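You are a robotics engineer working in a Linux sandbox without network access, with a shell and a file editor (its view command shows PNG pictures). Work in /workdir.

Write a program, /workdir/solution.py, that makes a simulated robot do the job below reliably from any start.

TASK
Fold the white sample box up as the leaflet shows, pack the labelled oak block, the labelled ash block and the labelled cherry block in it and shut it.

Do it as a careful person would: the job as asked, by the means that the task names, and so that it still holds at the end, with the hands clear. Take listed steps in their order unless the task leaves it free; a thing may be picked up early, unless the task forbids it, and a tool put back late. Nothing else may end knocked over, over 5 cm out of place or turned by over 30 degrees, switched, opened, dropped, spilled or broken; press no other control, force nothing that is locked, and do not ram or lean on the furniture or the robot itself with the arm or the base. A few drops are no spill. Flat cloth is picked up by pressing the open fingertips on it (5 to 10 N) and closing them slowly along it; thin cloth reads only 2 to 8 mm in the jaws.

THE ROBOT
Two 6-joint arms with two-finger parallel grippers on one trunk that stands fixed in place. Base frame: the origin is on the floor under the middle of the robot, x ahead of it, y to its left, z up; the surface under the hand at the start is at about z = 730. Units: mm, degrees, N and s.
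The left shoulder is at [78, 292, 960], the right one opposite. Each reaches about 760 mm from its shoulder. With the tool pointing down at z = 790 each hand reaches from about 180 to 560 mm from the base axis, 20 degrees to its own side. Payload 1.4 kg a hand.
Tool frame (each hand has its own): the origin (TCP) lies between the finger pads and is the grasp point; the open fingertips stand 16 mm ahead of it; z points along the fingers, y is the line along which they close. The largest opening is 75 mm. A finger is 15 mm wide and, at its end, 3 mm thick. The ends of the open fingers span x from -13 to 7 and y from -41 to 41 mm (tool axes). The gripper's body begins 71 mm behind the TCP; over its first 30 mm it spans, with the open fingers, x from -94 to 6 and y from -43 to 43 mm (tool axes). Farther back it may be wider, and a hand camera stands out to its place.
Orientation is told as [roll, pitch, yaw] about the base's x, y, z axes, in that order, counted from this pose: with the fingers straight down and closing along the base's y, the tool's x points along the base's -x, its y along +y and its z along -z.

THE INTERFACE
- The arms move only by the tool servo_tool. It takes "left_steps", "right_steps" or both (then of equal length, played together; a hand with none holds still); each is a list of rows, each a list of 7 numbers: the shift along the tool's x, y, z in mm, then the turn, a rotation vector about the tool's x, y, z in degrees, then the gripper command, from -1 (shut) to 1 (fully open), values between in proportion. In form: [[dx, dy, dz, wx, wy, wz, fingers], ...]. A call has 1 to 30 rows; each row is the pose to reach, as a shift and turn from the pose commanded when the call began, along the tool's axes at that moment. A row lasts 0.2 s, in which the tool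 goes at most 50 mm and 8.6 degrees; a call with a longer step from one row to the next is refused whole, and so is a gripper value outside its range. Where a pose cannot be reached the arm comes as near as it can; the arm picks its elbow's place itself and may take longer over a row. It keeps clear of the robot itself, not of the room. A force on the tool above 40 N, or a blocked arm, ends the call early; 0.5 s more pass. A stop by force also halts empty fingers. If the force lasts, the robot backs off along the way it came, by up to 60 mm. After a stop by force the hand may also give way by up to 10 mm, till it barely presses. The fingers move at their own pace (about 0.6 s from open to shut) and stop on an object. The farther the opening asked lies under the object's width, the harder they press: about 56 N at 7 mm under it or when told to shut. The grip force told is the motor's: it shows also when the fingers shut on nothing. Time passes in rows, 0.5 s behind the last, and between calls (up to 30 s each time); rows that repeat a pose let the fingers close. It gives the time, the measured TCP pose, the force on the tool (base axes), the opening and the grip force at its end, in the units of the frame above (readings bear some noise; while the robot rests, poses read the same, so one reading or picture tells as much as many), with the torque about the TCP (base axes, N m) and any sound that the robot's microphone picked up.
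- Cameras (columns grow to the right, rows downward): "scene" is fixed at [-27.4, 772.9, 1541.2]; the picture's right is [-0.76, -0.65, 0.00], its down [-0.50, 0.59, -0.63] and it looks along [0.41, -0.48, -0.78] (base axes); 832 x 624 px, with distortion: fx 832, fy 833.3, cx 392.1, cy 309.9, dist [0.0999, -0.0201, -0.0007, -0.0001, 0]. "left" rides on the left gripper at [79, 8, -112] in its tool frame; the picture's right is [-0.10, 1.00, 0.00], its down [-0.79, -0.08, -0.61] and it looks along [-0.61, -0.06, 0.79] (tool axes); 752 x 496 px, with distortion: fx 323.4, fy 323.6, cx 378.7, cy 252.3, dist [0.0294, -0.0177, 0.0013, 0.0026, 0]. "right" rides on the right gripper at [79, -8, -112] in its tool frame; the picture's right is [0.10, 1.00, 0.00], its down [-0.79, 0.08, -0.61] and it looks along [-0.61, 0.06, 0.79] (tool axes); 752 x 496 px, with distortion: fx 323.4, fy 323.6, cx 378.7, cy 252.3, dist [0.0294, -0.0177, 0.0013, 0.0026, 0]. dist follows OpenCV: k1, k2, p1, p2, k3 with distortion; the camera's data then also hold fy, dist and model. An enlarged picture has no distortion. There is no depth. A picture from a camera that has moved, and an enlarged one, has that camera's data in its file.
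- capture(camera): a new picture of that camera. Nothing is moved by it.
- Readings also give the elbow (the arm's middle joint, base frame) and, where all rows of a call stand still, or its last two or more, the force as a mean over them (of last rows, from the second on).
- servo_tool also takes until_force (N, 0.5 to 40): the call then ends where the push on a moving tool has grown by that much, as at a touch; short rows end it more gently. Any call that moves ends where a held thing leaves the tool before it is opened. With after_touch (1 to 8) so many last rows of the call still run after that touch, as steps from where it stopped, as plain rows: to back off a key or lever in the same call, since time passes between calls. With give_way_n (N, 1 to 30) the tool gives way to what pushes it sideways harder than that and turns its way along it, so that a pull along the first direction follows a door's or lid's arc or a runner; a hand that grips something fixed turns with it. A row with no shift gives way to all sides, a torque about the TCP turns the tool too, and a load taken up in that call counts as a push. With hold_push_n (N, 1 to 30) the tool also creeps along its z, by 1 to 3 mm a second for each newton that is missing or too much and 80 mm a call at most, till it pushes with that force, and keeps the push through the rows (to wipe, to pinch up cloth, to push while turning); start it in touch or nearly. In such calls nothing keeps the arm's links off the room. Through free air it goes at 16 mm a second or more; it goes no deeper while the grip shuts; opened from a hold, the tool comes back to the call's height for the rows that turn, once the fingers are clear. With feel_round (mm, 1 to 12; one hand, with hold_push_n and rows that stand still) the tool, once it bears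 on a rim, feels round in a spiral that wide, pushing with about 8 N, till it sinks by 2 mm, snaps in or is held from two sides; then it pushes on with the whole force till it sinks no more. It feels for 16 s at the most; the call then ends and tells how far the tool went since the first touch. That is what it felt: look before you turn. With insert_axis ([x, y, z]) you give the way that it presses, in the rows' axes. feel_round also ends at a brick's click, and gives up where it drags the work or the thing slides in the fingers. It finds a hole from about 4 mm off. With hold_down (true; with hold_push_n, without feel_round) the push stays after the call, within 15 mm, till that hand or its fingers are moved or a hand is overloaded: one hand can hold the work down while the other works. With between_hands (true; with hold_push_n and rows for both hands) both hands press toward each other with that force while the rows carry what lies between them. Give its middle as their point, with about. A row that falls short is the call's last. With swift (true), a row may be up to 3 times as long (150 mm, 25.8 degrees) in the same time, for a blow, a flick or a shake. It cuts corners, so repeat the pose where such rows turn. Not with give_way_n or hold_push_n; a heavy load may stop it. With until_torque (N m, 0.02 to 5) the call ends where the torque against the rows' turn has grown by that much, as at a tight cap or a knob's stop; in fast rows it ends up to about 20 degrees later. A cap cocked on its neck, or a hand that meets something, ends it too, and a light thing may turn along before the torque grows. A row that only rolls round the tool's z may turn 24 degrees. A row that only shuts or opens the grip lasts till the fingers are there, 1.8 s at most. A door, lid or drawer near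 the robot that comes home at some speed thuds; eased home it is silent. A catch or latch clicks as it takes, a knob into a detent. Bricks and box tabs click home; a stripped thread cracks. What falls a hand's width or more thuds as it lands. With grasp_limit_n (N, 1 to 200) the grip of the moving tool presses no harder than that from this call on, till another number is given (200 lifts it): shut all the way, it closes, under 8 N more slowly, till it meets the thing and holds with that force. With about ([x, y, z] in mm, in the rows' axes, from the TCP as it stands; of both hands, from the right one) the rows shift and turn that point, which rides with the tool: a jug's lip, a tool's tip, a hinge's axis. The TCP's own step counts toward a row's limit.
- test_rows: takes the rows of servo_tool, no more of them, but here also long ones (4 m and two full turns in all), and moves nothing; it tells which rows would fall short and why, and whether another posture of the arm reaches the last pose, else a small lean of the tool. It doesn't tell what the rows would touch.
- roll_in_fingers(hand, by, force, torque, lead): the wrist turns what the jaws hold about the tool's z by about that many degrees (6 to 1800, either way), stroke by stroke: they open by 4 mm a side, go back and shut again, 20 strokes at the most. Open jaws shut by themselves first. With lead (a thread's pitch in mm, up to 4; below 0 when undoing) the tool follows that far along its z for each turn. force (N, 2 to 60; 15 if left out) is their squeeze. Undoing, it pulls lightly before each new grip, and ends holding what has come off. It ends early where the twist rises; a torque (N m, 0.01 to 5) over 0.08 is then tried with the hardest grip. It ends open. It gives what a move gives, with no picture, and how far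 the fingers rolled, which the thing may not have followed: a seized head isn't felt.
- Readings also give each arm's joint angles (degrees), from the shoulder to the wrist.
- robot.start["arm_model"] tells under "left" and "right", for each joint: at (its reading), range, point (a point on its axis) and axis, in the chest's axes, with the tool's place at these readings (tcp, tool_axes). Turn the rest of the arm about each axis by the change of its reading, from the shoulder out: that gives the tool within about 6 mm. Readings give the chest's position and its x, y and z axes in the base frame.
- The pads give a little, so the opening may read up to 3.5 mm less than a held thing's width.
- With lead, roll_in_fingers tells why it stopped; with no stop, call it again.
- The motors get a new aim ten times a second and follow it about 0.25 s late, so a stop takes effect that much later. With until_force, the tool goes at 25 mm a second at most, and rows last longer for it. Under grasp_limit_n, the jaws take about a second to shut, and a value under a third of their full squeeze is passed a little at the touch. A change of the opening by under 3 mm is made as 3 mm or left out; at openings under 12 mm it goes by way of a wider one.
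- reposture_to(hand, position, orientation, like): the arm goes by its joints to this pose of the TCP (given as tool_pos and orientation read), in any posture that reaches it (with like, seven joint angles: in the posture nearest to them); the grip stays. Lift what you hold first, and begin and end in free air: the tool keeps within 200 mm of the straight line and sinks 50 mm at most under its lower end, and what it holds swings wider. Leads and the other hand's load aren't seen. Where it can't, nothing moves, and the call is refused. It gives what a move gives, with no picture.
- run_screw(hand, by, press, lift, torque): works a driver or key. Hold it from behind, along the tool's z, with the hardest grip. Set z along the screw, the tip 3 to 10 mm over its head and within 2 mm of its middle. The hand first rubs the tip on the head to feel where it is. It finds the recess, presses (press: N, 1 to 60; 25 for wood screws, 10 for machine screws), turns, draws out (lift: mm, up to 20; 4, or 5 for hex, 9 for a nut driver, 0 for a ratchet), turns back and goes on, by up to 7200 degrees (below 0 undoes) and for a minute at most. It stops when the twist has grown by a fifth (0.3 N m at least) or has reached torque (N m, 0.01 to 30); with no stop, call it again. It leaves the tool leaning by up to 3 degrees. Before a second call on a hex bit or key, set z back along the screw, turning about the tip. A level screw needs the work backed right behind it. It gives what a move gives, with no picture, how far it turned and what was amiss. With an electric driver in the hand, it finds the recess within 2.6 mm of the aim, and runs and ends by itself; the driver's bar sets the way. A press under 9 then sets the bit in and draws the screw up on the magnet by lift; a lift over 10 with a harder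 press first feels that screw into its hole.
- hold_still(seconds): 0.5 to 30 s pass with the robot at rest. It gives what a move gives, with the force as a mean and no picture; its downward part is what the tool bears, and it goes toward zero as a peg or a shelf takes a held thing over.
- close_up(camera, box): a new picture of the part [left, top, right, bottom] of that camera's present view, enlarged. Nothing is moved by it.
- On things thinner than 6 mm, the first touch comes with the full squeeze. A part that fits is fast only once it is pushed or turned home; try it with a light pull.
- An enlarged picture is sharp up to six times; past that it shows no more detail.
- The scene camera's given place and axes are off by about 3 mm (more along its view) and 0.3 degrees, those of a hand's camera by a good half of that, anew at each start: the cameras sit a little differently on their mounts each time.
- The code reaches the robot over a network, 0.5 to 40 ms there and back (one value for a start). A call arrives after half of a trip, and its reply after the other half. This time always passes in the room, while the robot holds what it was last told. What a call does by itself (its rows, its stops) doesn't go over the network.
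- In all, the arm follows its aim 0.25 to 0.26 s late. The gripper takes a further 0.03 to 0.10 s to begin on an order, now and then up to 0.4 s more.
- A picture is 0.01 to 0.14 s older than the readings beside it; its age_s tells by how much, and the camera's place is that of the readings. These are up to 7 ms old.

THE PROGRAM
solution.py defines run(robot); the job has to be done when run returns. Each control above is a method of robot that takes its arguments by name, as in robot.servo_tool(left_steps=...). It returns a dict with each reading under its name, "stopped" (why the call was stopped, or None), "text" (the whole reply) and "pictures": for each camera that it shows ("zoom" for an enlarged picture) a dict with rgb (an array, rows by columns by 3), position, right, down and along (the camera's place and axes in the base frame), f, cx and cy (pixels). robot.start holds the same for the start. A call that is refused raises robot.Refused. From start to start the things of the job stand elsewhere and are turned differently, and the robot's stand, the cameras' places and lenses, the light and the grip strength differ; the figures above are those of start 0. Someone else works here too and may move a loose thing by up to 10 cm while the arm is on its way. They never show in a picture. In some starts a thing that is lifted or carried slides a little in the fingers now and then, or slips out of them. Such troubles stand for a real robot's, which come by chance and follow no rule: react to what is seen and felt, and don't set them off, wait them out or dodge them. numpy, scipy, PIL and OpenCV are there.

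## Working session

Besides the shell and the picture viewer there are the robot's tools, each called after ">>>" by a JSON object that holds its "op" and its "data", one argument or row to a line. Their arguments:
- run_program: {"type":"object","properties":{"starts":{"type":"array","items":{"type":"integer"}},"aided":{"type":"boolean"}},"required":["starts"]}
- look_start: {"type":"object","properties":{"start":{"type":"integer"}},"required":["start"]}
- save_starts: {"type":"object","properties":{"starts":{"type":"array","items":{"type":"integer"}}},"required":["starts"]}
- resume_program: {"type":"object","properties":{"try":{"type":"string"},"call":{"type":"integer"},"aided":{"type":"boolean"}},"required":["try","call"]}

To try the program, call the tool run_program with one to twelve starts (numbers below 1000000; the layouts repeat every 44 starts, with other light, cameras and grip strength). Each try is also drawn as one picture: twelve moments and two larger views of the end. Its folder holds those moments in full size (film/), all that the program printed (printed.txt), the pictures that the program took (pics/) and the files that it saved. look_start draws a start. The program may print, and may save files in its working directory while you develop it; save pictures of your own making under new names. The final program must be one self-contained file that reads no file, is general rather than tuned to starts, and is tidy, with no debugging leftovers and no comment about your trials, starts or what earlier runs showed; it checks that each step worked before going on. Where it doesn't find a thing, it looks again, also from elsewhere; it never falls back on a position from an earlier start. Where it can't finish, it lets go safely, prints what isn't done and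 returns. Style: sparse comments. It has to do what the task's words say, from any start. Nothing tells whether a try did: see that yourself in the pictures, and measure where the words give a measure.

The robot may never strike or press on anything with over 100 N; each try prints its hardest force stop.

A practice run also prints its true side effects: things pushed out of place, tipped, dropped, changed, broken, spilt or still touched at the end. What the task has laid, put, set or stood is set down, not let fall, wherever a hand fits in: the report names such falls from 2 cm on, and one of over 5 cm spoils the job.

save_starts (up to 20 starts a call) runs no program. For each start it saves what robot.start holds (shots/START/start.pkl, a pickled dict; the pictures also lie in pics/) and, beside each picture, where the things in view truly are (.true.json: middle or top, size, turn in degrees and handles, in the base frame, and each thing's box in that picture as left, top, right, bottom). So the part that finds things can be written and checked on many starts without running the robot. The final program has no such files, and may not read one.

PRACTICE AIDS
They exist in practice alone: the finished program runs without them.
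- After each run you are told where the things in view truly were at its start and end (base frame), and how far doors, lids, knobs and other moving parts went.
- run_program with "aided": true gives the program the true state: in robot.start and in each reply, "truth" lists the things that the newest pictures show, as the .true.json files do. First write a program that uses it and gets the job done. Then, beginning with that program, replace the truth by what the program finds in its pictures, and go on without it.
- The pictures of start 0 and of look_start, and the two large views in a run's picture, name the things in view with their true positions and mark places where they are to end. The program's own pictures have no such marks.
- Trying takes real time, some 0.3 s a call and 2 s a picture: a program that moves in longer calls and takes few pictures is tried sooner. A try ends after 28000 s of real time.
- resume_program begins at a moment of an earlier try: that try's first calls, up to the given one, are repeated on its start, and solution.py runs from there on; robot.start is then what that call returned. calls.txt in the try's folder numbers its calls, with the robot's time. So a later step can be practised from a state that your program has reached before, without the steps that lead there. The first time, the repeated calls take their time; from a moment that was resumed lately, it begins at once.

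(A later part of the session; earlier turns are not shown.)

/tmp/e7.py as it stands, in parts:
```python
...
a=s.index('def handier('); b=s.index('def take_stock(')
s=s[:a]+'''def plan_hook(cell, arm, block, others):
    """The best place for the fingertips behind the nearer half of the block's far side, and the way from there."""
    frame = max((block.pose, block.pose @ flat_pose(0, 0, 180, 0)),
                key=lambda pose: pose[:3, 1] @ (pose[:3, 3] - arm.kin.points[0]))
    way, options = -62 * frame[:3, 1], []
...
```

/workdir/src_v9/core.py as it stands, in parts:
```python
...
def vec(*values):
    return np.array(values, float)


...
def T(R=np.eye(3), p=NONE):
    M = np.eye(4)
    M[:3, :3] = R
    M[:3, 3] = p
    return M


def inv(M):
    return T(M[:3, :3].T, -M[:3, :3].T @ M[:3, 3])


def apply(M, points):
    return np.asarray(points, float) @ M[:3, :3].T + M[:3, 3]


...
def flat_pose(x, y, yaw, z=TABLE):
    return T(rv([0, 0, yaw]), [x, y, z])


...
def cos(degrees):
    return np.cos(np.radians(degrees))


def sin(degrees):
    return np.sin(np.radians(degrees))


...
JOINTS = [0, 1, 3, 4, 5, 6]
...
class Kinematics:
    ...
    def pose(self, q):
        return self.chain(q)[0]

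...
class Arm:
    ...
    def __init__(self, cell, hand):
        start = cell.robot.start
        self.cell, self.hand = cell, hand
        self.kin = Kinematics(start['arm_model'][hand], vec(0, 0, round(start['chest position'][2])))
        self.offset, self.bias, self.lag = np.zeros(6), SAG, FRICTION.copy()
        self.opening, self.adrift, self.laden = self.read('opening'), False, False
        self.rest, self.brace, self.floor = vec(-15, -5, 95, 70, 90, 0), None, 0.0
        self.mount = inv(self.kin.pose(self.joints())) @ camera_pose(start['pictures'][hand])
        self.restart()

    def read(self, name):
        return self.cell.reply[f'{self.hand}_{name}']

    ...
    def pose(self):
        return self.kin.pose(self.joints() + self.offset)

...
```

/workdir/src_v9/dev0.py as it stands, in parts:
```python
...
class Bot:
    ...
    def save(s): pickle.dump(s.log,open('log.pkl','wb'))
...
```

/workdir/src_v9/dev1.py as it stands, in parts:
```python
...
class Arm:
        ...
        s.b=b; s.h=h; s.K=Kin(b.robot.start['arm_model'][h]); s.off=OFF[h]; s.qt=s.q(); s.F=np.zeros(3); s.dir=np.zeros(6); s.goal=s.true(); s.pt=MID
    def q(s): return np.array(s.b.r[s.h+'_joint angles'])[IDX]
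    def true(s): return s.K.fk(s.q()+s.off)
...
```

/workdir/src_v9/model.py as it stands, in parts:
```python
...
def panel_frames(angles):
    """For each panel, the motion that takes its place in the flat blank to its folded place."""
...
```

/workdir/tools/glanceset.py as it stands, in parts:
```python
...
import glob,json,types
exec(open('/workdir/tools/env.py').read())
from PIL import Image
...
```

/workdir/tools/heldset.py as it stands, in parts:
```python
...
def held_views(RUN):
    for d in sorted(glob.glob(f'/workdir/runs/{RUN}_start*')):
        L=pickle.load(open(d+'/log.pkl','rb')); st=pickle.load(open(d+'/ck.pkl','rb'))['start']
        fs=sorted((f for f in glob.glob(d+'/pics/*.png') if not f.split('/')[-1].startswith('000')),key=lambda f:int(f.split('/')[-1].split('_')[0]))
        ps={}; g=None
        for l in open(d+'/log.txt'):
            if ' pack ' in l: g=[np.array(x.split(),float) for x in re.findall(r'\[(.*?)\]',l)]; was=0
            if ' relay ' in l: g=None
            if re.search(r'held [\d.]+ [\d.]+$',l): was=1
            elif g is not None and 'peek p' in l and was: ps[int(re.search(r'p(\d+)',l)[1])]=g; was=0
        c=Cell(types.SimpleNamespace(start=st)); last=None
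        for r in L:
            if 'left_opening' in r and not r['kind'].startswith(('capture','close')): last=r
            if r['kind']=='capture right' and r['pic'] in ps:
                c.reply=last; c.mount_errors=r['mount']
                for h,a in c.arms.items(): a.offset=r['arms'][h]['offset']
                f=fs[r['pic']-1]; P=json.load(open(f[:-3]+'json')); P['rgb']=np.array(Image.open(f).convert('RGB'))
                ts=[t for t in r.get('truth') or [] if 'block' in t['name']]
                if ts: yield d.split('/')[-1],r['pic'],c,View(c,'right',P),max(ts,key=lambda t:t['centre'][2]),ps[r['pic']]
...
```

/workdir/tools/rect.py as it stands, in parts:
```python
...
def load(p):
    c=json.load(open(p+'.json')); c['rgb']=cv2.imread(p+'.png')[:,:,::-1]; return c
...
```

View /workdir/view/a.png

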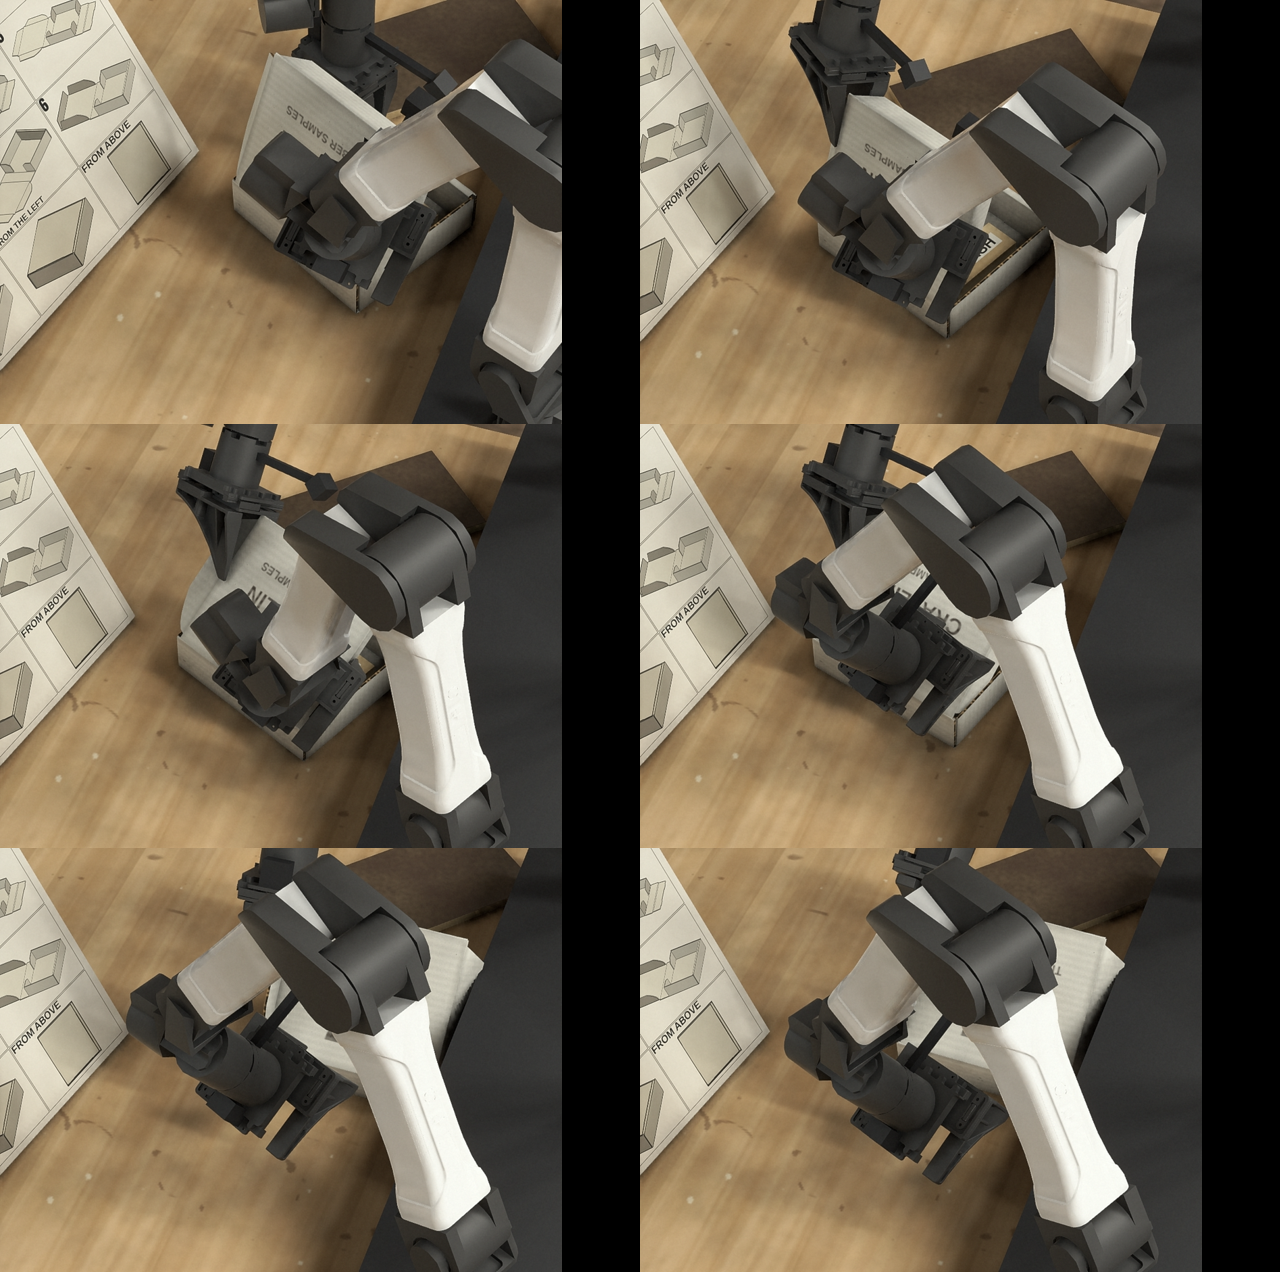

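```bash
cd /workdir; cat > tools/pushstats.py <<'EOF'
import sys,glob,pickle,re,numpy as np
TN={'front wall':'front','wall top':'top','inner wall':'inner','back wall':'back','lid':'lid','lid flap':'tuck'}
for w,t in(('left','-'),('right','+')): TN.update({w+' side':'side'+t,w+' front ear':'fe'+t,w+' back ear':'be'+t,w+' lid wing':'wing'+t})
for d in sorted(sum((glob.glob(f'/workdir/runs/{r}_start*') for r in sys.argv[1:]),[])):
    try: L=open(d+'/log.txt').read().split('\n'); P=pickle.load(open(d+'/log.pkl','rb'))
    except Exception: continue
    st={}; hist={}
    for r in P:
        for t in (r.get('truth') or []) if r['kind'].startswith(('close','capture')) else []:
            n=t['name'].replace('white sample box ','')
            if n in TN: st[TN[n]]=t['now']
            if n=='white sample box': st['box']=np.r_[t['centre'][:2],t['yaw']]
        hist[r['n']]=dict(st)
    on=False
    for l in L:
        m=re.match(r'(\d+) DO Push\s+left (\[.*?\]).*at (\[.*\])',l)
        if m:
            on=True; s=hist[int(m[1])]; b0=s['box']; print('\n'+d.split('/')[-1][:14].ljust(14),m[2][6:],np.round(b0).astype(int),'w%d/%d'%(s['wing+'],s['wing-']),end=' |')
        m=re.match(r'(\d+)\s+(over|squeezed|inside|loose|propped|entered) ',l)
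        if m and on:
            s=hist[int(m[1])]; a=np.radians(b0[2]); D=s['box']-b0; u,v=D[0]*np.cos(a)+D[1]*np.sin(a),-D[0]*np.sin(a)+D[1]*np.cos(a)
            print(' %s %d'%(m[2][:2],s['back']+s['lid']),*(['w%d/%d'%(s['wing+'],s['wing-'])] if m[2] in('squeezed','inside') else []),'(%d,%d,%d)'%(u,v,D[2]) if m[2]!='over' and m[2]!='propped' else '',end='')
            if m[2]=='entered': on=False
EOF
python tools/pushstats.py 091 092 097
```

```text
091_start13     -36.0] [423  46 -17] w59/60 | ov 114  sq 111 w112/109 (1,-8,2) in 150 w123/108 (3,-9,2) lo 151 (3,-9,2) pr 151  en 171 (2,-7,3)
091_start15     -24.0] [353 129  -7] w47/57 | ov 111  sq 106 w123/104 (8,-11,4) in 142 w119/106 (8,-11,4) lo 147 (6,-9,4) pr 147  en 167 (5,-9,4)
091_start18     -36.0] [437  61 -15] w59/59 | ov 115  sq 114 w107/108 (4,0,2) in 151 w113/109 (4,0,2) lo 152 (5,-1,3) pr 152  en 173 (4,0,3)
091_start21     -36.0] [402  46 -17] w60/60 | ov 114  sq 111 w115/107 (2,-8,3) in 150 w121/106 (3,-9,4) lo 150 (3,-9,4) pr 150  en 171 (3,-9,4)
091_start22     -36.0] [364 100 -18] w59/54 | ov 112  sq 105 w123/100 (13,-15,5) in 140 w119/105 (13,-16,5) lo 146 (11,-16,4) pr 146  en 174 (6,-8,8)
091_start24     -36.0] [406  52 -17] w56/57 |
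091_start24     -36.0] [406  52 -17] w56/57 |
091_start24     -36.0] [406  52 -17] w56/57 |
091_start24     -24.0] [406  52 -17] w56/57 |
091_start24     -12.0] [393 100 -18] w56/57 | ov 112  sq 106 w124/104 (10,-12,4) in 141 w124/110 (12,-13,2) lo 148 (9,-12,2) pr 148  en 167 (9,-12,2)
091_start25     -36.0] [400  45 -18] w58/57 | ov 113  sq 107 w107/103 (4,-16,4) in 145 w120/105 (7,-16,5) lo 148 (5,-14,4) pr 148  en 169 (5,-14,4)
091_start27     -36.0] [382 118  -9] w59/61 | ov 113  sq 106 w125/104 (7,-16,5) in 142 w123/107 (9,-17,3) lo 147 (4,-17,3) pr 147  en 170 (4,-16,3)
091_start29     -36.0] [368  42 -17] w59/60 | ov 112  sq 105 w125/104 (6,-15,4) in 142 w121/106 (10,-14,5) lo 145 (11,-14,6) pr 145  en 169 (10,-14,6)
091_start31     -36.0] [445  55 -15] w60/58 | ov 113  sq 108 w124/106 (8,-12,3) in 145 w123/107 (9,-12,2) lo 148 (7,-12,2) pr 148  en 171 (5,-9,3)
091_start32     -36.0] [373 118 -23] w81/59 | ov 110  sq 102 w126/104 (10,-12,4) in 140 w118/108 (10,-12,4) lo 139 (16,-9,4) pr 145  en 176 (6,-2,8)
091_start72     -36.0] [364  89 -10] w60/60 | ov 114  sq 110 w113/107 (2,-10,4) in 150 w123/108 (7,-10,5) lo 150 (7,-10,4) pr 150  en 171 (7,-10,4)
092_start36     -36.0] [385 122  -8] w82/59 | ov 112  sq 107 w120/104 (3,-12,4) in 144 w123/107 (7,-14,3) lo 148 (4,-13,3) pr 148  en 169 (3,-12,3)
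092_start37     -36.0] [368 131  -6] w60/56 | ov 112  sq 93 w64/64 (56,-35,7) in 103 w64/57 (69,-60,11) lo 87 (97,-69,12) pr 83  en 77 (107,-74,7)
092_start37     -24.0] [413  84 -16] w64/57 | ov 113  sq 108 w127/104 (4,-12,3) in 145 w122/107 (6,-12,3) lo 149 (4,-12,4) pr 149  en 171 (3,-10,4)
092_start38     -36.0] [428  49 -16] w59/57 | ov 112  sq 106 w125/103 (6,-12,4) in 142 w121/106 (6,-13,3) lo 147 (1,-12,2) pr 147  en 169 (1,-12,2)
092_start39     -36.0] [431  58 -15] w59/58 | ov 113  sq 108 w125/105 (7,-14,4) in 143 w124/107 (10,-18,2) lo 148 (6,-16,3) pr 148  en 169 (6,-16,3)
092_start42     -36.0] [382 106  -8] w56/60 | ov 112  sq 109 w120/107 (6,-12,3) in 147 w120/106 (10,-13,4) lo 148 (10,-10,5) pr 148  en 170 (9,-10,5)
092_start43     -24.0] [344 149 -10] w74/60 | ov 114  sq 108 w107/106 (3,-15,3) in 143 w120/109 (15,-16,3) lo 149 (8,-14,3) pr 150  en 174 (3,-6,7)
092_start49     -36.0] [393  46 -17] w58/60 | ov 112  sq 106 w113/105 (4,-17,3) in 148 w122/104 (8,-17,5) lo 147 (7,-16,5) pr 147  en 169 (7,-16,5)
092_start58     -36.0] [389 128  -8] w81/59 | ov 113  sq 105 w129/107 (8,-19,2) in 137 w135/112 (18,-21,-1) lo 146 (9,-20,1) pr 147  en 167 (9,-18,2)
092_start60     -36.0] [418  65 -21] w56/60 | ov 113  sq 109 w108/107 (3,-12,3) in 146 w122/108 (8,-11,2) lo 149 (6,-12,2) pr 150  en 171 (6,-11,2)
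092_start70     -36.0] [381  66 -13] w61/59 | ov 114  sq 110 w111/108 (3,-10,2) in 148 w119/105 (4,-12,3) lo 149 (4,-10,3) pr 149  en 170 (3,-10,3)
092_start85     -36.0] [410  87 -16] w49/58 | ov 114  sq 109 w119/104 (8,-11,5) in 144 w118/106 (9,-14,4) lo 148 (6,-14,3) pr 148  en 169 (6,-13,4)
097_start2204   -36.0] [364  97 -27] w60/59 | ov 114  sq 110 w115/106 (5,-10,4) in 150 w119/107 (8,-9,5) lo 150 (11,-8,7) pr 150  en 177 (7,-6,9)
097_start51     -36.0] [330  25 -26] w44/56 | ov 113  sq 108 w44/101 (2,-19,3) in 142 w25/108 (5,-20,2) lo 143 (20,-27,10) pr 130 
097_start51     -24.0] [338  30 -27] w-52/62 | ov 120  sq 120 w-53/108 (5,-1,3) in 142 w-52/121 (9,-1,2) lo 144 (7,1,3) pr 155  en 176 (7,1,3)
097_start52     -24.0] [319 134 -11] w59/48 | ov 51  sq 98 w69/60 (70,-16,4) in 128 w69/58 (84,-14,6) lo 51 (115,-22,3) pr 51  en 51 (129,-36,-7)
097_start52     -24.0] [334 130 -16] w68/48 | ov 65  sq 114 w110/107 (4,-3,2) in 151 w110/107 (4,-4,2) lo 151 (7,0,3) pr 150  en 171 (7,0,3)
097_start53     -36.0] [431  53 -16] w59/58 | ov 112  sq 106 w124/105 (7,-15,3) in 143 w121/107 (9,-15,3) lo 148 (6,-14,2) pr 148  en 172 (6,-14,2)
097_start54     -36.0] [440  56 -15] w59/59 | ov 113  sq 108 w123/103 (8,-13,4) in 143 w123/106 (9,-16,3) lo 148 (5,-16,3) pr 148  en 170 (5,-15,3)
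097_start55     -36.0] [371 106  -6] w58/60 | ov 112  sq 105 w125/103 (10,-14,4) in 141 w120/105 (11,-15,4) lo 147 (8,-13,3) pr 147  en 169 (7,-13,4)
097_start56     -36.0] [442  52 -16] w59/60 | ov 113  sq 109 w120/107 (3,-13,3) in 146 w122/108 (5,-14,2) lo 149 (2,-13,2) pr 149  en 170 (1,-11,3)
097_start63     -36.0] [372 124  -9] w60/60 | ov 111  sq 105 w125/105 (6,-15,3) in 140 w126/109 (10,-17,1) lo 146 (5,-17,1) pr 146  en 169 (3,-16,2)
097_start64     -36.0] [369 123  -8] w60/59 | ov 112  sq 107 w113/106 (0,-13,2) in 149 w121/107 (2,-12,3) lo 149 (3,-11,3) pr 149  en 170 (3,-11,3)
097_start67     -36.0] [446  48 -17] w56/60 | ov 114  sq 112 w108/107 (3,-10,3) in 146 w124/109 (10,-13,2) lo 149 (8,-13,3) pr 149  en 170 (8,-13,3)
097_start74     -36.0] [390  97  -8] w56/58 | ov 114  sq 112 w106/108 (-1,-7,2) in 149 w122/108 (3,-7,2) lo 150 (1,-7,2) pr 150  en 170 (0,-6,2)
097_start77     -24.0] [322 153  -7] w59/59 | ov 114  sq 107 w125/105 (5,-15,3) in 143 w119/108 (12,-19,3) lo 149 (8,-16,3) pr 150  en 174 (5,-9,6)
```

```bash
cd /workdir; python - <<'EOF'
import glob,pickle
from PIL import Image
def get(run,n):
    fs=sorted((f for f in glob.glob(f'/workdir/runs/{run}/pics/*.png') if not f.split('/')[-1].startswith('000')),key=lambda f:int(f.split('/')[-1].split('_')[0]))
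    off=len(fs)-pickle.load(open(f'/workdir/runs/{run}/log.pkl','rb'))[-1]['pic']
    return Image.open(fs[n+off-1]).convert('RGB')
W=Image.new('RGB',(1200,500))
for i,n in enumerate((358,359,360)):
    im=get('097_start51',n); w,h=im.size; print(w,h)
    W.paste(im.crop((int(w*.22),int(h*.0),int(w*.56),int(h*.57))).resize((400,500),Image.LANCZOS),(400*i,0))
W.save('view/a.png')
EOF
grep -n "wing" runs/097_start51/log.txt | awk -F: '$2<1060' | grep -E "DO|check" | cut -c1-200 | tail -12; sed -n '/^def fold_lid_flaps/,$p' src/fold.py; sed -n 1,80p src/model.py
```

```text
832 627
832 627
832 627
def fold_lid_flaps(cell):
    """The wings are left splayed: they hold the lid shut by bearing on the side walls."""
    for name in ('wing+', 'wing-'):
        bend(cell, name, curl, 48, 40)
    bend(cell, 'tuck', tuck_stroke, 95, 86)
    if min(cell.angles['back ear+'], cell.angles['back ear-']) < 82:
        fold_ears(cell)

# ---------------------------------------------------------------- the blank
# Box axes: u across the box, v from its front toward the lid, w up from the table.

CARD = 3.0


def mirrored(points):
    return points + [(-u, v) for u, v in points[::-1]]


def make_panels():
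    """name: (parent, point on the crease, crease axis, outline, outline edges that are creases)"""
    panels = {
        'base': (None, None, None, mirrored([(96.5, -86.5), (96.5, 86.5)]), range(4)),
        'front': ('base', (0, -86.5), (-1, 0), mirrored([(97.5, -134.7), (97.5, -86.5)]), (1, 3)),
        'top': ('front', (0, -134.7), (-1, 0), mirrored([(93.2, -141.4), (93.2, -134.7)]), (1, 3)),
        'inner': ('top', (0, -141.4), (-1, 0),
                  mirrored([(35.0, -186.0), (37.0, -189.2), (68.2, -189.2), (70.2, -186.0), (90.3, -186.0),
                            (93.0, -141.4)]), (5,)),
        'back': ('base', (0, 86.5), (1, 0), mirrored([(96.2, 86.5), (96.2, 134.7)]), (1, 3)),
        'lid': ('back', (0, 134.7), (1, 0), mirrored([(92.2, 134.7), (92.2, 297.2)]), range(4)),
        'tuck': ('lid', (0, 297.2), (1, 0), mirrored([(86.7, 297.2), (75.3, 336.3)]), (3,)),
    }
    for tag, s in (('+', 1), ('-', -1)):
        def half(points):
            return [(s * u, v) for u, v in points]
        panels['side' + tag] = ('base', (s * 96.5, 0), (0, -s),
                                half([(96.5, -83.2), (143.5, -83.2), (143.5, 83.2), (96.5, 83.2)]), (0, 2, 3))
        panels['front ear' + tag] = ('side' + tag, (0, -83.2), (-1, 0),
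                                     half([(99.6, -83.2), (99.6, -142.2), (131.8, -142.2), (141.8, -122.0),
                                           (141.8, -83.2)]), (4,))
        panels['back ear' + tag] = ('side' + tag, (0, 83.2), (1, 0),
                                    half([(99.6, 83.2), (99.6, 138.3), (132.0, 138.3), (141.8, 118.3),
                                          (141.8, 83.2)]), (4,))
        panels['wing' + tag] = ('lid', (s * 92.2, 0), (0, -s),
                                half([(92.2, 140.7), (99.5, 142.0), (107.0, 147.3), (115.3, 156.5),
                                      (123.5, 169.3), (131.7, 185.3), (131.7, 274.5), (92.2, 290.2)]), (7,))
    return panels


PANELS = make_panels()
CREASES = [name for name in PANELS if name != 'base']
SLOTS = [[(s * 34.4, -77.2), (s * 70.8, -77.2), (s * 70.8, -81.7), (s * 34.4, -81.7)] for s in (1, -1)]


def family(name):
    return [name] + [kin for child in CREASES if PANELS[child][0] == name for kin in family(child)]


def panel_frames(angles):
    """For each panel, the motion that takes its place in the flat blank to its folded place."""
    frames = {'base': np.eye(4)}
    for name in CREASES:
        parent, point, axis = PANELS[name][:3]
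        p = np.array([*point, CARD / 2])
        R = rv(np.array([*axis, 0.0]) * angles.get(name, 0.0))
        frames[name] = frames[parent] @ T(R, p - R @ p)
    return frames


def face_samples(spacing=12.0):
    samples = {}
    for name, panel in PANELS.items():
        outline = np.array(panel[3], np.float32)
        low, high = outline.min(0), outline.max(0)
        u, v = (np.linspace(a, b, int((b - a) / spacing) + 2) for a, b in zip(low, high))
        samples[name] = np.array([(x, y, CARD / 2) for x in u for y in v
                                  if cv2.pointPolygonTest(outline, (float(x), float(y)), True) > -2])
    return samples


FACE_POINTS = face_samples()


def card_points(angles, names=PANELS, above=8.0):
    """Points of the panels that stand up from the table, in box axes."""
    frames = panel_frames(angles)
    points = np.concatenate([apply(frames[name], FACE_POINTS[name]) for name in names])
    return np.r_[points[points[:, 2] > above], [(0, 0, -500)]]
```

View /workdir/view/a.png

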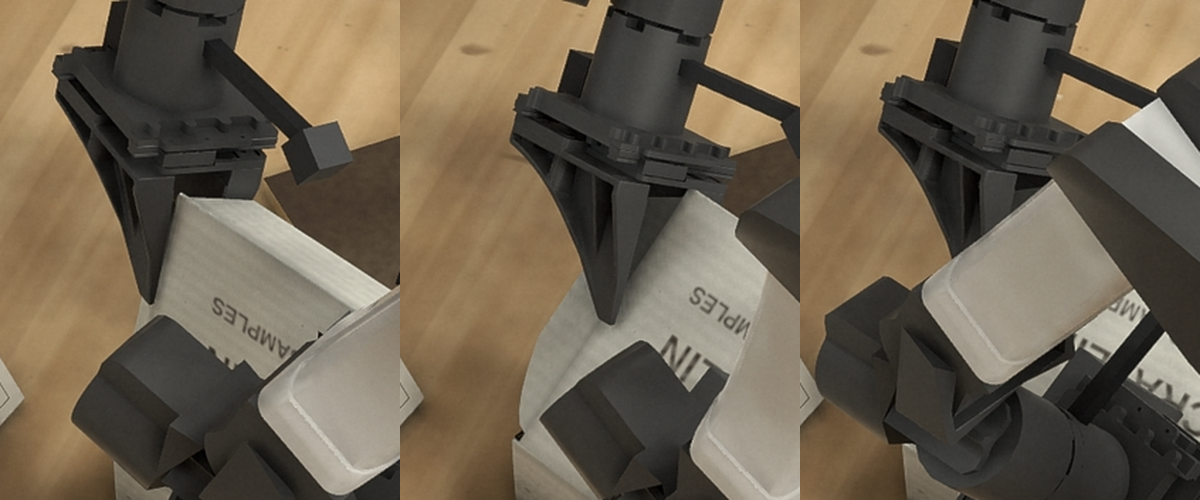

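```bash
cd /workdir; cat tools/env.py; cat > tools/pokedepth.py <<'EOF'
import sys,glob,pickle,re,numpy as np
exec(open('/workdir/tools/env.py').read())
TN={'front wall':'front','wall top':'top','inner wall':'inner','back wall':'back','lid':'lid','lid flap':'tuck'}
for w,t in(('left','-'),('right','+')): TN.update({w+' side':'side'+t,w+' front ear':'fe'+t,w+' back ear':'be'+t,w+' lid wing':'wing'+t})
for d in sorted(sum((glob.glob(f'/workdir/runs/{r}_start*') for r in sys.argv[1:]),[])):
    try: L=open(d+'/log.txt').read().split('\n'); P=pickle.load(open(d+'/log.pkl','rb')); start=pickle.load(open(d+'/ck.pkl','rb'))['start']
    except Exception: continue
    kin={h:Kinematics(start['arm_model'][h],vec(0,0,round(start['chest position'][2]))) for h in('left','right')}
    st={}; hist={}; rec={}
    for r in P:
        for t in (r.get('truth') or []) if r['kind'].startswith(('close','capture')) else []:
            n=t['name'].replace('white sample box ','')
            if n in TN: st[TN[n]]=t['now']
            if n=='white sample box': st['box']=np.r_[t['centre'][:2],t['yaw']]
        hist[r['n']]=dict(st); rec[r['n']]=r
    for l in L:
        m=re.match(r'(\d+) DO Push\s+left',l)
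        if m: print('\n'+d.split('/')[-1][:14].ljust(14),'w%d'%hist[int(m[1])]['wing+'],end=' |')
        m=re.match(r'(\d+)\s+(squeezed|inside) ',l)
        if m:
            s=hist[int(m[1])]; r=rec[int(m[1])]
            lid=flat_pose(*s['box'])@panel_frames(s)['lid']@T(p=(0,134.7,0))
            out=[]
            for h in('right','left'):
                M=inv(lid)@kin[h].pose(np.array(r[h+'_joint angles'])[JOINTS]+r['arms'][h]['offset']); w=r[h+'_opening']
                tips=apply(M,[(7,w/2,16),(7,-w/2,16)]); tips=tips[np.argsort(-tips[:,2])]; out.append(tips.round().astype(int).tolist())
            print(' %s %d w%d'%(m[2][:2],s['back']+s['lid'],s['wing+']),str(out[0]).replace(' ',''),str(out[1]).replace(' ','') if m[2]=='squeezed' else '',end=' ')
EOF
python tools/pokedepth.py 091 092 097
```

```text
# offline planning helpers: exec(open('tools/env.py').read()); c=cell_for(layout)
import pickle,os,sys,time
os.chdir('/tmp'); exec(open('/workdir/solution.py').read()); LOG=sys.stdout; LAY=pickle.load(open('/workdir/layouts.pkl','rb'))
def cell_for(i,free=False):
    class R: start=pickle.load(open(f'/workdir/shots/{i}/start.pkl','rb'))
    c=Cell(R()); L=LAY[i]; E=L['edge']; c.box=L['box']; c.table_edge=E[0,3]+(E[1,3]-150)*np.tan(np.radians(yaw_of(E)))
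    c.obstacles={} if free else {'leaflet':leaflet_block(L['leaflet']),'board':(L['board'],vec(-70,-125,-12),vec(70,125,30))}
    return c

091_start13    w59 |Traceback (most recent call last):
  File "/workdir/tools/pokedepth.py", line 25, in <module>
    M=inv(lid)@kin[h].pose(np.array(r[h+'_joint angles'])[JOINTS]+r['arms'][h]['offset']); w=r[h+'_opening']
                                    ~^^^^^^^^^^^^^^^^^^^
KeyError: 'right_joint angles'
```

```bash
cd /workdir; sed -i "s/hist\[r\['n'\]\]=dict(st); rec\[r\['n'\]\]=r/hist[r['n']]=dict(st); rec[r['n']]=r if 'right_joint angles' in r else rec.get(r['n']-1)/" tools/pokedepth.py; python tools/pokedepth.py 091 092 097
```

```text
091_start13    w59 | sq 111 w112 [[71,90,38],[78,97,18]] [[-89,100,26],[-19,101,-1]]  in 150 w123 [[66,90,42],[74,95,22]]  
091_start15    w47 | sq 106 w123 [[75,87,54],[83,96,36]] [[-73,104,31],[-1,111,9]]  in 142 w119 [[75,91,61],[82,99,43]]  
091_start18    w59 | sq 114 w107 [[75,96,48],[82,102,28]] [[-83,110,31],[-13,111,6]]  in 151 w113 [[71,103,49],[78,107,29]]  
091_start21    w60 | sq 111 w115 [[74,90,34],[81,97,15]] [[-82,102,21],[-12,105,-5]]  in 150 w121 [[71,88,40],[79,93,20]]  
091_start22    w59 | sq 105 w123 [[66,83,52],[74,92,34]] [[-85,97,28],[-14,105,6]]  in 140 w119 [[67,84,60],[74,92,42]]  
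091_start24    w56 |
091_start24    w56 |
091_start24    w56 |
091_start24    w56 |
091_start24    w56 | sq 106 w124 [[73,79,44],[81,88,25]] [[-74,99,22],[-3,105,-1]]  in 141 w124 [[70,78,51],[77,85,33]]  
091_start25    w58 | sq 107 w107 [[65,87,34],[73,93,14]] [[-95,99,22],[-25,103,-3]]  in 145 w120 [[54,83,48],[62,85,28]]  
091_start27    w59 | sq 106 w125 [[57,79,39],[65,88,20]] [[-92,96,21],[-21,101,-3]]  in 142 w123 [[57,77,48],[64,84,29]]  
091_start29    w59 | sq 105 w125 [[53,85,40],[61,89,19]] [[-98,96,22],[-28,103,-1]]  in 142 w121 [[46,86,60],[54,83,40]]  
091_start31    w60 | sq 108 w124 [[62,87,47],[70,95,28]] [[-92,104,29],[-22,108,6]]  in 145 w123 [[58,90,53],[65,96,34]]  
091_start32    w81 | sq 102 w126 [[50,84,44],[57,91,24]] [[-97,92,26],[-27,99,0]]  in 140 w118 [[48,77,62],[56,79,42]]  
091_start72    w60 | sq 110 w113 [[62,83,32],[69,88,11]] [[-95,95,21],[-26,98,-6]]  in 150 w123 [[54,84,48],[62,84,28]]  
092_start36    w82 | sq 107 w120 [[57,84,40],[65,93,21]] [[-93,100,25],[-22,105,1]]  in 144 w123 [[53,82,48],[60,89,28]]  
092_start37    w60 | sq 93 w64 [[-24,74,37],[-15,87,21]] [[-108,100,26],[-39,119,9]]  in 103 w64 [[-37,22,38],[-28,40,28]]  
092_start37    w64 | sq 108 w127 [[57,92,48],[65,100,30]] [[-91,102,34],[-20,108,11]]  in 145 w122 [[52,95,57],[60,102,38]]  
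092_start38    w59 | sq 106 w125 [[69,88,46],[77,97,28]] [[-81,101,28],[-10,107,5]]  in 142 w121 [[70,86,52],[78,93,33]]  
092_start39    w59 | sq 108 w125 [[73,84,53],[81,92,34]] [[-79,100,32],[-7,105,10]]  in 143 w124 [[70,87,56],[78,94,37]]  
092_start42    w56 | sq 109 w120 [[70,92,48],[78,101,29]] [[-88,105,29],[-17,108,6]]  in 147 w120 [[66,97,52],[74,103,32]]  
092_start43    w74 | sq 108 w107 [[64,84,33],[71,92,14]] [[-97,98,23],[-27,102,-2]]  in 143 w120 [[51,79,51],[58,86,32]]  
092_start49    w58 | sq 106 w113 [[68,85,35],[75,91,15]] [[-88,96,21],[-18,101,-4]]  in 148 w122 [[62,84,42],[71,85,22]]  
092_start58    w81 | sq 105 w129 [[51,74,51],[59,83,32]] [[-97,97,34],[-27,102,9]]  in 137 w135 [[44,80,58],[51,88,40]]  
092_start60    w56 | sq 109 w108 [[67,88,34],[74,96,15]] [[-94,100,24],[-23,103,-2]]  in 146 w122 [[58,84,46],[65,89,26]]  
092_start70    w61 | sq 110 w111 [[86,95,56],[94,100,36]] [[-70,110,35],[1,114,13]]  in 148 w119 [[78,107,56],[87,108,36]]  
092_start85    w49 | sq 109 w119 [[64,91,55],[73,99,37]] [[-89,100,31],[-17,104,11]]  in 144 w118 [[64,96,58],[71,103,40]]  
097_start2204  w60 | sq 110 w115 [[55,84,30],[62,86,9]] [[-105,98,18],[-35,99,-8]]  in 150 w119 [[49,91,58],[57,84,38]]  
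097_start51    w44 | sq 108 w44 [[74,93,22],[82,94,1]] [[-87,98,23],[-16,103,-1]]  in 142 w25 [[67,86,22],[73,79,1]]  
097_start51    w-52 | sq 120 w-53 [[71,112,37],[79,110,17]] [[-85,119,25],[-15,120,0]]  in 142 w-52 [[64,110,61],[72,107,41]]  
097_start52    w59 | sq 98 w69 [[-19,69,50],[-12,79,32]] [[-95,110,31],[-27,129,8]]  in 128 w69 [[-33,69,60],[-27,82,43]]  
097_start52    w68 | sq 114 w110 [[92,92,43],[100,96,22]] [[-73,114,28],[-2,116,5]]  in 151 w110 [[88,100,49],[96,100,28]]  
097_start53    w59 | sq 106 w124 [[72,87,45],[80,96,27]] [[-81,98,26],[-11,103,3]]  in 143 w121 [[71,89,53],[78,96,34]]  
097_start54    w59 | sq 108 w123 [[61,86,52],[69,94,34]] [[-90,104,31],[-18,109,9]]  in 143 w123 [[58,90,58],[65,97,39]]  
097_start55    w58 | sq 105 w125 [[62,89,49],[71,98,31]] [[-84,100,28],[-13,107,6]]  in 141 w120 [[61,88,56],[69,96,38]]  
097_start56    w59 | sq 109 w120 [[64,86,48],[72,94,29]] [[-89,102,31],[-18,106,8]]  in 146 w122 [[62,89,55],[69,95,35]]  
097_start63    w60 | sq 105 w125 [[50,78,48],[58,87,29]] [[-96,96,29],[-26,102,5]]  in 140 w126 [[47,79,54],[54,87,36]]  
097_start64    w60 | sq 107 w113 [[66,83,36],[73,91,17]] [[-91,98,24],[-21,102,-1]]  in 149 w121 [[61,82,46],[68,87,27]]  
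097_start67    w56 | sq 112 w108 [[69,89,38],[77,96,18]] [[-93,104,26],[-22,106,0]]  in 146 w124 [[59,86,50],[66,92,30]]  
097_start74    w56 | sq 112 w106 [[72,87,35],[79,94,16]] [[-85,104,19],[-15,107,-7]]  in 149 w122 [[65,85,45],[72,90,25]]  
097_start77    w59 | sq 107 w125 [[75,87,51],[83,96,32]] [[-74,98,29],[-3,105,6]]  in 143 w119 [[75,88,57],[83,95,39]]  
```

```bash
cd /workdir; for r in 092_start37 097_start52; do L=$(grep -n "DO Push" runs/$r/log.txt | head -1 | cut -d: -f1); sed -n "$((L-2)),$((L+9))p" runs/$r/log.txt | cut -c1-250; done; grep -E "DO (Curl|Nip|Pinch|Hook).*wing|check.*wing\+~" runs/097_start51/log.txt | head -12| cut -c1-200; cat src/cell.py
```

```text
973 check p279 t1598 sup 702 0.86 err [-6.8 -5.2 -1.6] back~28.5+-0.8 lid~1.2+-0.9 |  
973 -- ck
973 DO Push  left [-1.0, -36.0] score 17 hold [ 25.  -83.2] [ 0.  0. -1.] -5.0 hold [ 45.  -69.4] [-0.2  0.4 -0.9] -1.0 at [361. 126.  -8.]
979   glance p281 [-0.  -1.5 -0.3] sup 62 0.99
985   glance p283 [-0.6  0.8  0.3] sup 65 0.96
988    over g 74.1 0.4 p284 back=91 inner=94 lid=22 box(368, 129, -6, 0)
997    squeezed g 74.1 0.3 p285 back=82 wing-=64 lid=11 wing+=65 box(420, 90, 1, 0)
999    inside g 74.1 0.1 p286 back=90 wing-=57 lid=13 box(431, 64, 5, 0)
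1001    loose g 73.8 0.0 p287 back=77 lid=11 box(458, 52, 6, 0)
1005    propped g 73.8 0.0 p288 back=73 box(466, 46, 2, 0)
1007    entered g 73.8 0.0 p289 back=68
1009    lag -19.3
1086 check p308 t1816 sup 619 0.80 err [13.7 -8.5 -1.4] back~28.5+-0.7 lid~0.5+-0.9 | inner=87 back=30 wing+=60 box(319, 134, -11, 0) 
1086 -- ck
1086 DO Push  left [-1.0, -24.0] score 17 hold [ 55.  -83.2] [ 0.3  0.  -1. ] -5.0 hold [ 45.  -69.4] [-0.3  0.6 -0.8] -1.0 at [333. 125. -12.]
1093   glance p310 [ 0.3  0.4 -0.1] sup 61 0.70
1099   glance p312 [-0.1  3.2  0.1] sup 60 0.89
1102    over g 74.1 0.5 p313 wing-=51 lid=22
1111    squeezed g 74.1 0.4 p314 top=91 back=87 wing-=60 lid=12 tuck=99 wing+=69 box(385, 104, -7, 0)
1113    inside g 74.1 0.3 p315 back=91 lid=38 box(399, 104, -5, 0)
1115    loose g 73.9 0.1 p316 back=38 wing-=49 lid=13 box(428, 90, -8, 0)
1121    propped g 73.9 0.0 p317  box(439, 73, -18, 0)
1123    entered g 73.9 0.1 p318 
1125    lag -14.1
772 DO Pinch wing+ left [-30.0, -1.0, 0.0, 32.0] score 23 at [391. 160.  28.]
793 check p235 t1319 sup 474 0.79 err [-4.3  1.   0.1] wing+~1.7+-1.5 |  
793 DO Pinch wing+ left [0.0, 1.0, 0.0, 19.0] score 21 at [392. 161.  28.]
813 check p241 t1352 sup 492 0.79 err [-4.   1.5 -0.3] wing+~13.5+-1.6 | wing+=14 box(390, 155, 31, 0) 
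813 DO Nip wing+ left [0.0, -1.0, 0.0, 0.0] score 26 at [386. 157.  31.]
835 check p247 t1398 sup 397 0.74 err [-3.9  2.1  0.4] wing+~14.4+-1.5 |  
835 DO Nip wing+ left [0.0, 1.0, 0.0, 0.0] score 24 at [382. 152.  32.]
855 check p253 t1433 sup 487 0.77 err [-4.5  1.5 -0.1] wing+~14.6+-1.4 |  
855 DO Nip wing+ left [-30.0, -1.0, 0.0, 0.0] score 21 at [378. 148.  34.]
879 check p259 t1482 sup 399 0.79 err [-4.8  1.3  0.1] wing+~44.2+-1.1 | wing+=44 box(369, 140, 35, 0) 
899 DO Pinch wing- left [-30.0, -1.0, 0.0, 32.0] score 25 at [403. 147.  -0.]
918 DO Nip wing- left [0.0, -1.0, 0.0, 0.0] score 27 at [403. 144.  -1.]

# ---------------------------------------------------------------- looking

class Cell:
    """The robot, and what is known of the things before it."""

    def __init__(self, robot):
        self.robot, self.reply, self.heard = robot, robot.start, ''
        self.box, self.angles, self.locked = flat_pose(400, 170, 0), dict.fromkeys(CREASES, 0.0), set()
        self.mount_errors = {name: np.zeros(6) for name in MOUNT}
        self.obstacles, self.table_edge = {}, 0.0
        self.chosen, self.failures = None, Counter()
        self.arms = {hand: Arm(self, hand) for hand in ('left', 'right')}

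    def other(self, arm):
        return self.arms['left' if arm.hand == 'right' else 'right']

    def card(self, names=PANELS, above=8.0):
        return apply(self.box, card_points(self.angles, names, above))

    def order(self, control, **arguments):
        self.reply = getattr(self.robot, control)(**arguments)
        self.heard += self.reply.get('heard') or ''
        return self.reply

    def wait(self, seconds=0.5):
        self.order('hold_still', seconds=seconds)

    def look(self, name):
        return View(self, name, self.robot.capture(camera=name)['pictures'][name])

    def zoom(self):
        scene = self.robot.start['pictures']['scene']
        local = apply(inv(camera_pose(scene)), self.card(above=-9)[:-1])
        pixels = local[:, :2] / local[:, 2:] * scene['f'] + (scene['cx'], scene['cy'])
        part = np.clip([pixels.min(0) - 45, pixels.max(0) + 45], 0, scene['rgb'].shape[1::-1]).astype(int)
        return View(self, 'scene', self.robot.close_up(camera='scene', box=part.ravel().tolist())['pictures']['zoom'])


def in_sight(cameras, points):
    """For each place of a hand's camera, the share of the points that the gripper leaves in its picture."""
    local = (points - cameras[:, None, :3, 3]) @ cameras[:, :3, :3]
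    x, y = np.moveaxis(local[..., :2] / np.maximum(local[..., 2:], 1), -1, 0)
    return ((np.abs(x) < 1.08) & (y > -0.73) & (y < 0.9 * np.maximum(0, np.abs(x) - 0.35) - 0.2)).mean(1)


def lookouts(arm, middle, distances, slants, count=4000):
    """Places of the arm's camera that have the middle in the upper half of the picture."""
    low, high = (-180, slants[0], -180, -28, distances[0]), (180, slants[1], 180, -20, distances[1])
    draws = np.random.default_rng(len(arm.cell.failures)).uniform(low, high, (count, 5))
    rays = Rotation.from_euler('ZYZ', draws[:, :3] + (0, 180, 0), degrees=True)
    cameras = np.tile(np.eye(4), (count, 1, 1))
    cameras[:, :3, :3] = (rays * Rotation.from_euler('X', draws[:, 3:4], degrees=True)).as_matrix()
    cameras[:, :3, 3] = middle - draws[:, 4:] * rays.apply(UP)
    return cameras


def go_look(cell, arm, points, earlier=(), distances=(270, 400), slants=(15, 50), focus=None):
    """Takes the arm's camera to where it sees these points, in a posture unlike those of earlier views."""
    focus, other, now = points if focus is None else focus, cell.other(arm), arm.goal() @ arm.mount
    middle = (points.min(0) + points.max(0) + 2 * focus.mean(0)) / 4
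    cameras = np.r_[[now], lookouts(arm, middle, distances, slants)]
    q, slack = arm.kin.inverse(cameras @ inv(arm.mount))
    rays = cameras[:, :3, 3] - middle
    distance = np.linalg.norm(rays, axis=1)
    merit = 20 * in_sight(cameras, points) + 20 * in_sight(cameras, focus) - np.abs(q - arm.q).max(1) / 25 - distance / 50
    merit += np.minimum(rays[:, 1] * (1 if arm.hand == 'left' else -1), 60) / 25
    merit[0] += 3 if distances[0] < distance[0] < distances[1] + 30 and rays[0, 2] > distance[0] * cos(slants[1] + 3) else -99
    if len(earlier):
        merit += np.minimum(cdist(q, np.array(earlier)).min(1), 80) / 4
    best = np.argsort(-merit)
    best = best[slack[best] > 6][:300]
    poses = cameras[best] @ inv(arm.mount)
    centres = balls(arm, poses, 75.0)
    margin = np.min([room(cell, arm, poses, 75.0) + 10, apart(centres, cell.card()), centres[:, TIPS, 2].min(1) - TABLE - 55,
                     between(centres, bulk(other)) - 10], 0)
    for i in best[margin > 25][:4]:
        with suppress(Trouble):
            return travel(cell, arm, cameras[i] @ inv(arm.mount)) if i else None


def check(cell, *worked):
    """Looks at the box with all cameras, and again from elsewhere while they leave doubt."""
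    box, angles, views, tries = cell.box, dict(cell.angles), [], []
    shown = {name for crease in worked for name in family(crease)}
    for again in range(4):
        points = cell.card(above=-9)[:-1:6]
        for arm in cell.arms.values():
            go_look(cell, arm, points, [view.q for view in views if view.arm is arm], focus=cell.card(shown or PANELS, -9)[:-1:3])
        cell.wait()
        views = views[-3:] + [cell.look('left'), cell.look('right'), cell.zoom() if again < 2 else cell.look('scene')]
        fit = track(cell, views, worked)
        report(cell, views, worked, fit.doubts)  #D
        if fit.share > 0.6 and again or fit.share > 0.7 and all(fit.doubts[name] < 3 or name == 'inner' for name in worked):
            return
        if fit.share < 0.6:
            cell.box, cell.angles = box, dict(angles)
        tries.append(fit)
    fit = max(tries, key=lambda fit: fit.share)
    if fit.share < 0.45:
        raise Trouble('the box is not to be seen')
    cell.box, cell.angles = fit.box, fit.angles


def glance(cell, arm):
    """Just before a hand touches the box: whether it is still there, and just where as seen from this hand."""
    cell.wait()
    last, angles, view, fits = cell.box, cell.angles, cell.look(arm.hand), []
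    locate(cell, [view, cell.look('scene')])
    seen = cell.box
    for box, credit in ((last, 1.15), (seen, 1.0)):
        cell.box, cell.angles = box, dict(angles)
        view.reset()
        doubts = refine(cell, [view], (3, 2, 1.5), {name: 2.0 for name in CREASES if angles[name] > 3}, shift=2.0)
        found, share = support(cell, [view])
        fits.append(Fit(credit * (found + 10), share * (found > 40), cell.box, cell.angles, doubts))
    _, share, cell.box, cell.angles, _ = max(fits, key=lambda fit: fit.merit)
    glanced(cell, [view], last)  #D
    if np.any(np.greater(gap(last, seen), (14, 4) if share > 0.75 else (7, 2.5))):
        raise Trouble('the box has moved')


def calibrate(cell):
    """Finds the flat blank, and learns from views of it how the arms' readings and the cameras' places are off."""
    views, middle = [cell.look('scene')], flat_pose(400, 170, 0)
    cell.box = search(views, lambda eye: box_edges(middle, cell.angles, eye), middle, 220, 60, 12)[0]
    refine(cell, views, (12, 8, 5, 3, 2), {}, True)
    sights, points = [cell.look(hand) for hand in cell.arms], cell.card(above=-9)[:-1:6]
    for view in sights:
        register(cell, views, view)
    sights = [views[0], *sights]
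    frame, score = find_leaflet(sights)
    roughly = (T(p=(-25, 0, 0)) @ frame, 240) if score > 20 else (flat_pose(530, 0, 0), 900)
    cell.obstacles['leaflet'] = leaflet_block(*roughly)
    postures = {arm: [arm.q] for arm in cell.arms.values()}
    for _ in range(7):
        for arm, earlier in postures.items():
            go_look(cell, arm, points, earlier, (200, 330), (10, 55))
            earlier.append(arm.q)
        cell.wait()
        for hand in cell.arms:
            register(cell, views, cell.look(hand))
    for view in sights:
        view.locate()
    frame, score = find_leaflet(sights)
    if score > 20:
        cell.obstacles['leaflet'] = leaflet_block(frame)
    calibrated(cell, views, frame, score)  #D
    enough = all(sum(view.arm is arm for view in views) >= 4 for arm in postures)
    return sights + views[-6:] if enough and support(cell, [cell.look('scene')])[1] > 0.72 else None


def scout(cell, arm, spot, earlier=(), radius=130):
    """The blocks that this hand's camera sees from above the spot."""
    ring = np.arange(0, 360, 20)
    go_look(cell, arm, spot + radius * np.c_[cos(ring), sin(ring), 0 * ring], earlier, (280, 420), (0, 28 + 6 * len(earlier)))
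    cell.wait()
    return blocks_in(cell, cell.look(arm.hand), spot, radius + 110)


def blocks_in(cell, view, spot, span):
    board, *corners = cell.obstacles['board']
    blocks = []
    for block in find_blocks(view, spot, span, TABLE + BOARD[2] + BLOCK[2]):
        ray = apply(block.pose, (LABEL_PLACE, 0, BLOCK[2] / 2)) - view.eye
        drop = 0 if outside(apply(inv(board), block.pose[:3, 3]), *corners) < 0 else BOARD[2] - CARD / 2
        blocks.append(block._replace(pose=T(p=-drop * ray / ray[2]) @ block.pose))
    spotted(cell, view, blocks)  #D
    return blocks


def find_board(cell, views):
    """The board lies under the row of blocks."""
    arm, earlier = cell.arms['right'], []
    blocks = max((blocks_in(cell, view, vec(450, -180, TABLE), 320) for view in views), key=len)
    for place in [(450, -200), (300, -280), (600, -200), (450, -380), (450, -50), (450, -200)]:
        spot = np.mean([block.pose[:3, 3] for block in blocks], 0) if blocks else vec(*place, TABLE + 30)
        blocks = scout(cell, arm, spot, earlier)
        earlier.append(arm.q)
        if len(blocks) >= 3:
            break
    if not blocks:
        raise Trouble('the blocks are not to be seen')
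    middle = np.median([block.pose[:3, 3] for block in blocks], 0)
    yaw = np.median([wrap(yaw_of(inv(blocks[0].pose) @ block.pose), 180) for block in blocks]) + yaw_of(blocks[0].pose)
    return flat_pose(*middle[:2], yaw), -BOARD / 2 * (1, 1, 2), vec(*BOARD[:2] / 2, BOARD[2] + BLOCK[2])


def survey(cell):
    # Till the board is found, it may lie anywhere.
    cell.obstacles['board'] = flat_pose(0, 0, 0), vec(-2000, -2000, -99), vec(2000, 2000, 35)
    for _ in range(3):
        views = calibrate(cell)
        if views:
            break
        for arm in cell.arms.values():
            arm.offset[:] = 0
            park(cell, arm)
        cell.wait()
    else:
        raise Trouble('the blank is not to be seen')
    cell.obstacles['board'] = find_board(cell, views[:3])
    cell.table_edge = find_table_edge(cell, views)
    note('board', cell.obstacles['board'][0][:2, 3], round(yaw_of(cell.obstacles['board'][0])), 'edge', cell.table_edge)  #D
    check(cell)
```

```bash
cd /workdir; grep -E " check " runs/097_start52/log.txt | awk '{print $1,$8,$9,$10,$11,$12}' | sed -n '1~8p' | cut -c1-60 | tr '\n' ';'; python - <<'EOF'
import glob,pickle
from PIL import Image
def get(run,n):
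    fs=sorted((f for f in glob.glob(f'/workdir/runs/{run}/pics/*.png') if not f.split('/')[-1].startswith('000')),key=lambda f:int(f.split('/')[-1].split('_')[0]))
    off=len(fs)-pickle.load(open(f'/workdir/runs/{run}/log.pkl','rb'))[-1]['pic']
    return Image.open(fs[n+off-1]).convert('RGB')
W=Image.new('RGB',(1120,840))
for i,(r,n) in enumerate((('092_start37',284),('092_start37',285),('097_start52',313),('097_start52',314))):
    W.paste(get(r,n).resize((560,420),Image.LANCZOS),(560*(i%2),420*(i//2)))
W.save('view/a.png')
EOF
```

```text
52 err [14.8 -7.1 -1.6] |;225 err [13.8 -8.3 -1.8] side+~83.8+-0.4;425 err [15.1 -6.8 -1.8] inner~5.7+-6.8;692 err [14.3 -8.2 -1.8] front~89.4+-0.7;870 err [ 14.6 -10.8 -2.;1137 err [11.8 -8.3 -0.9] back~50.5+-1.2;
```

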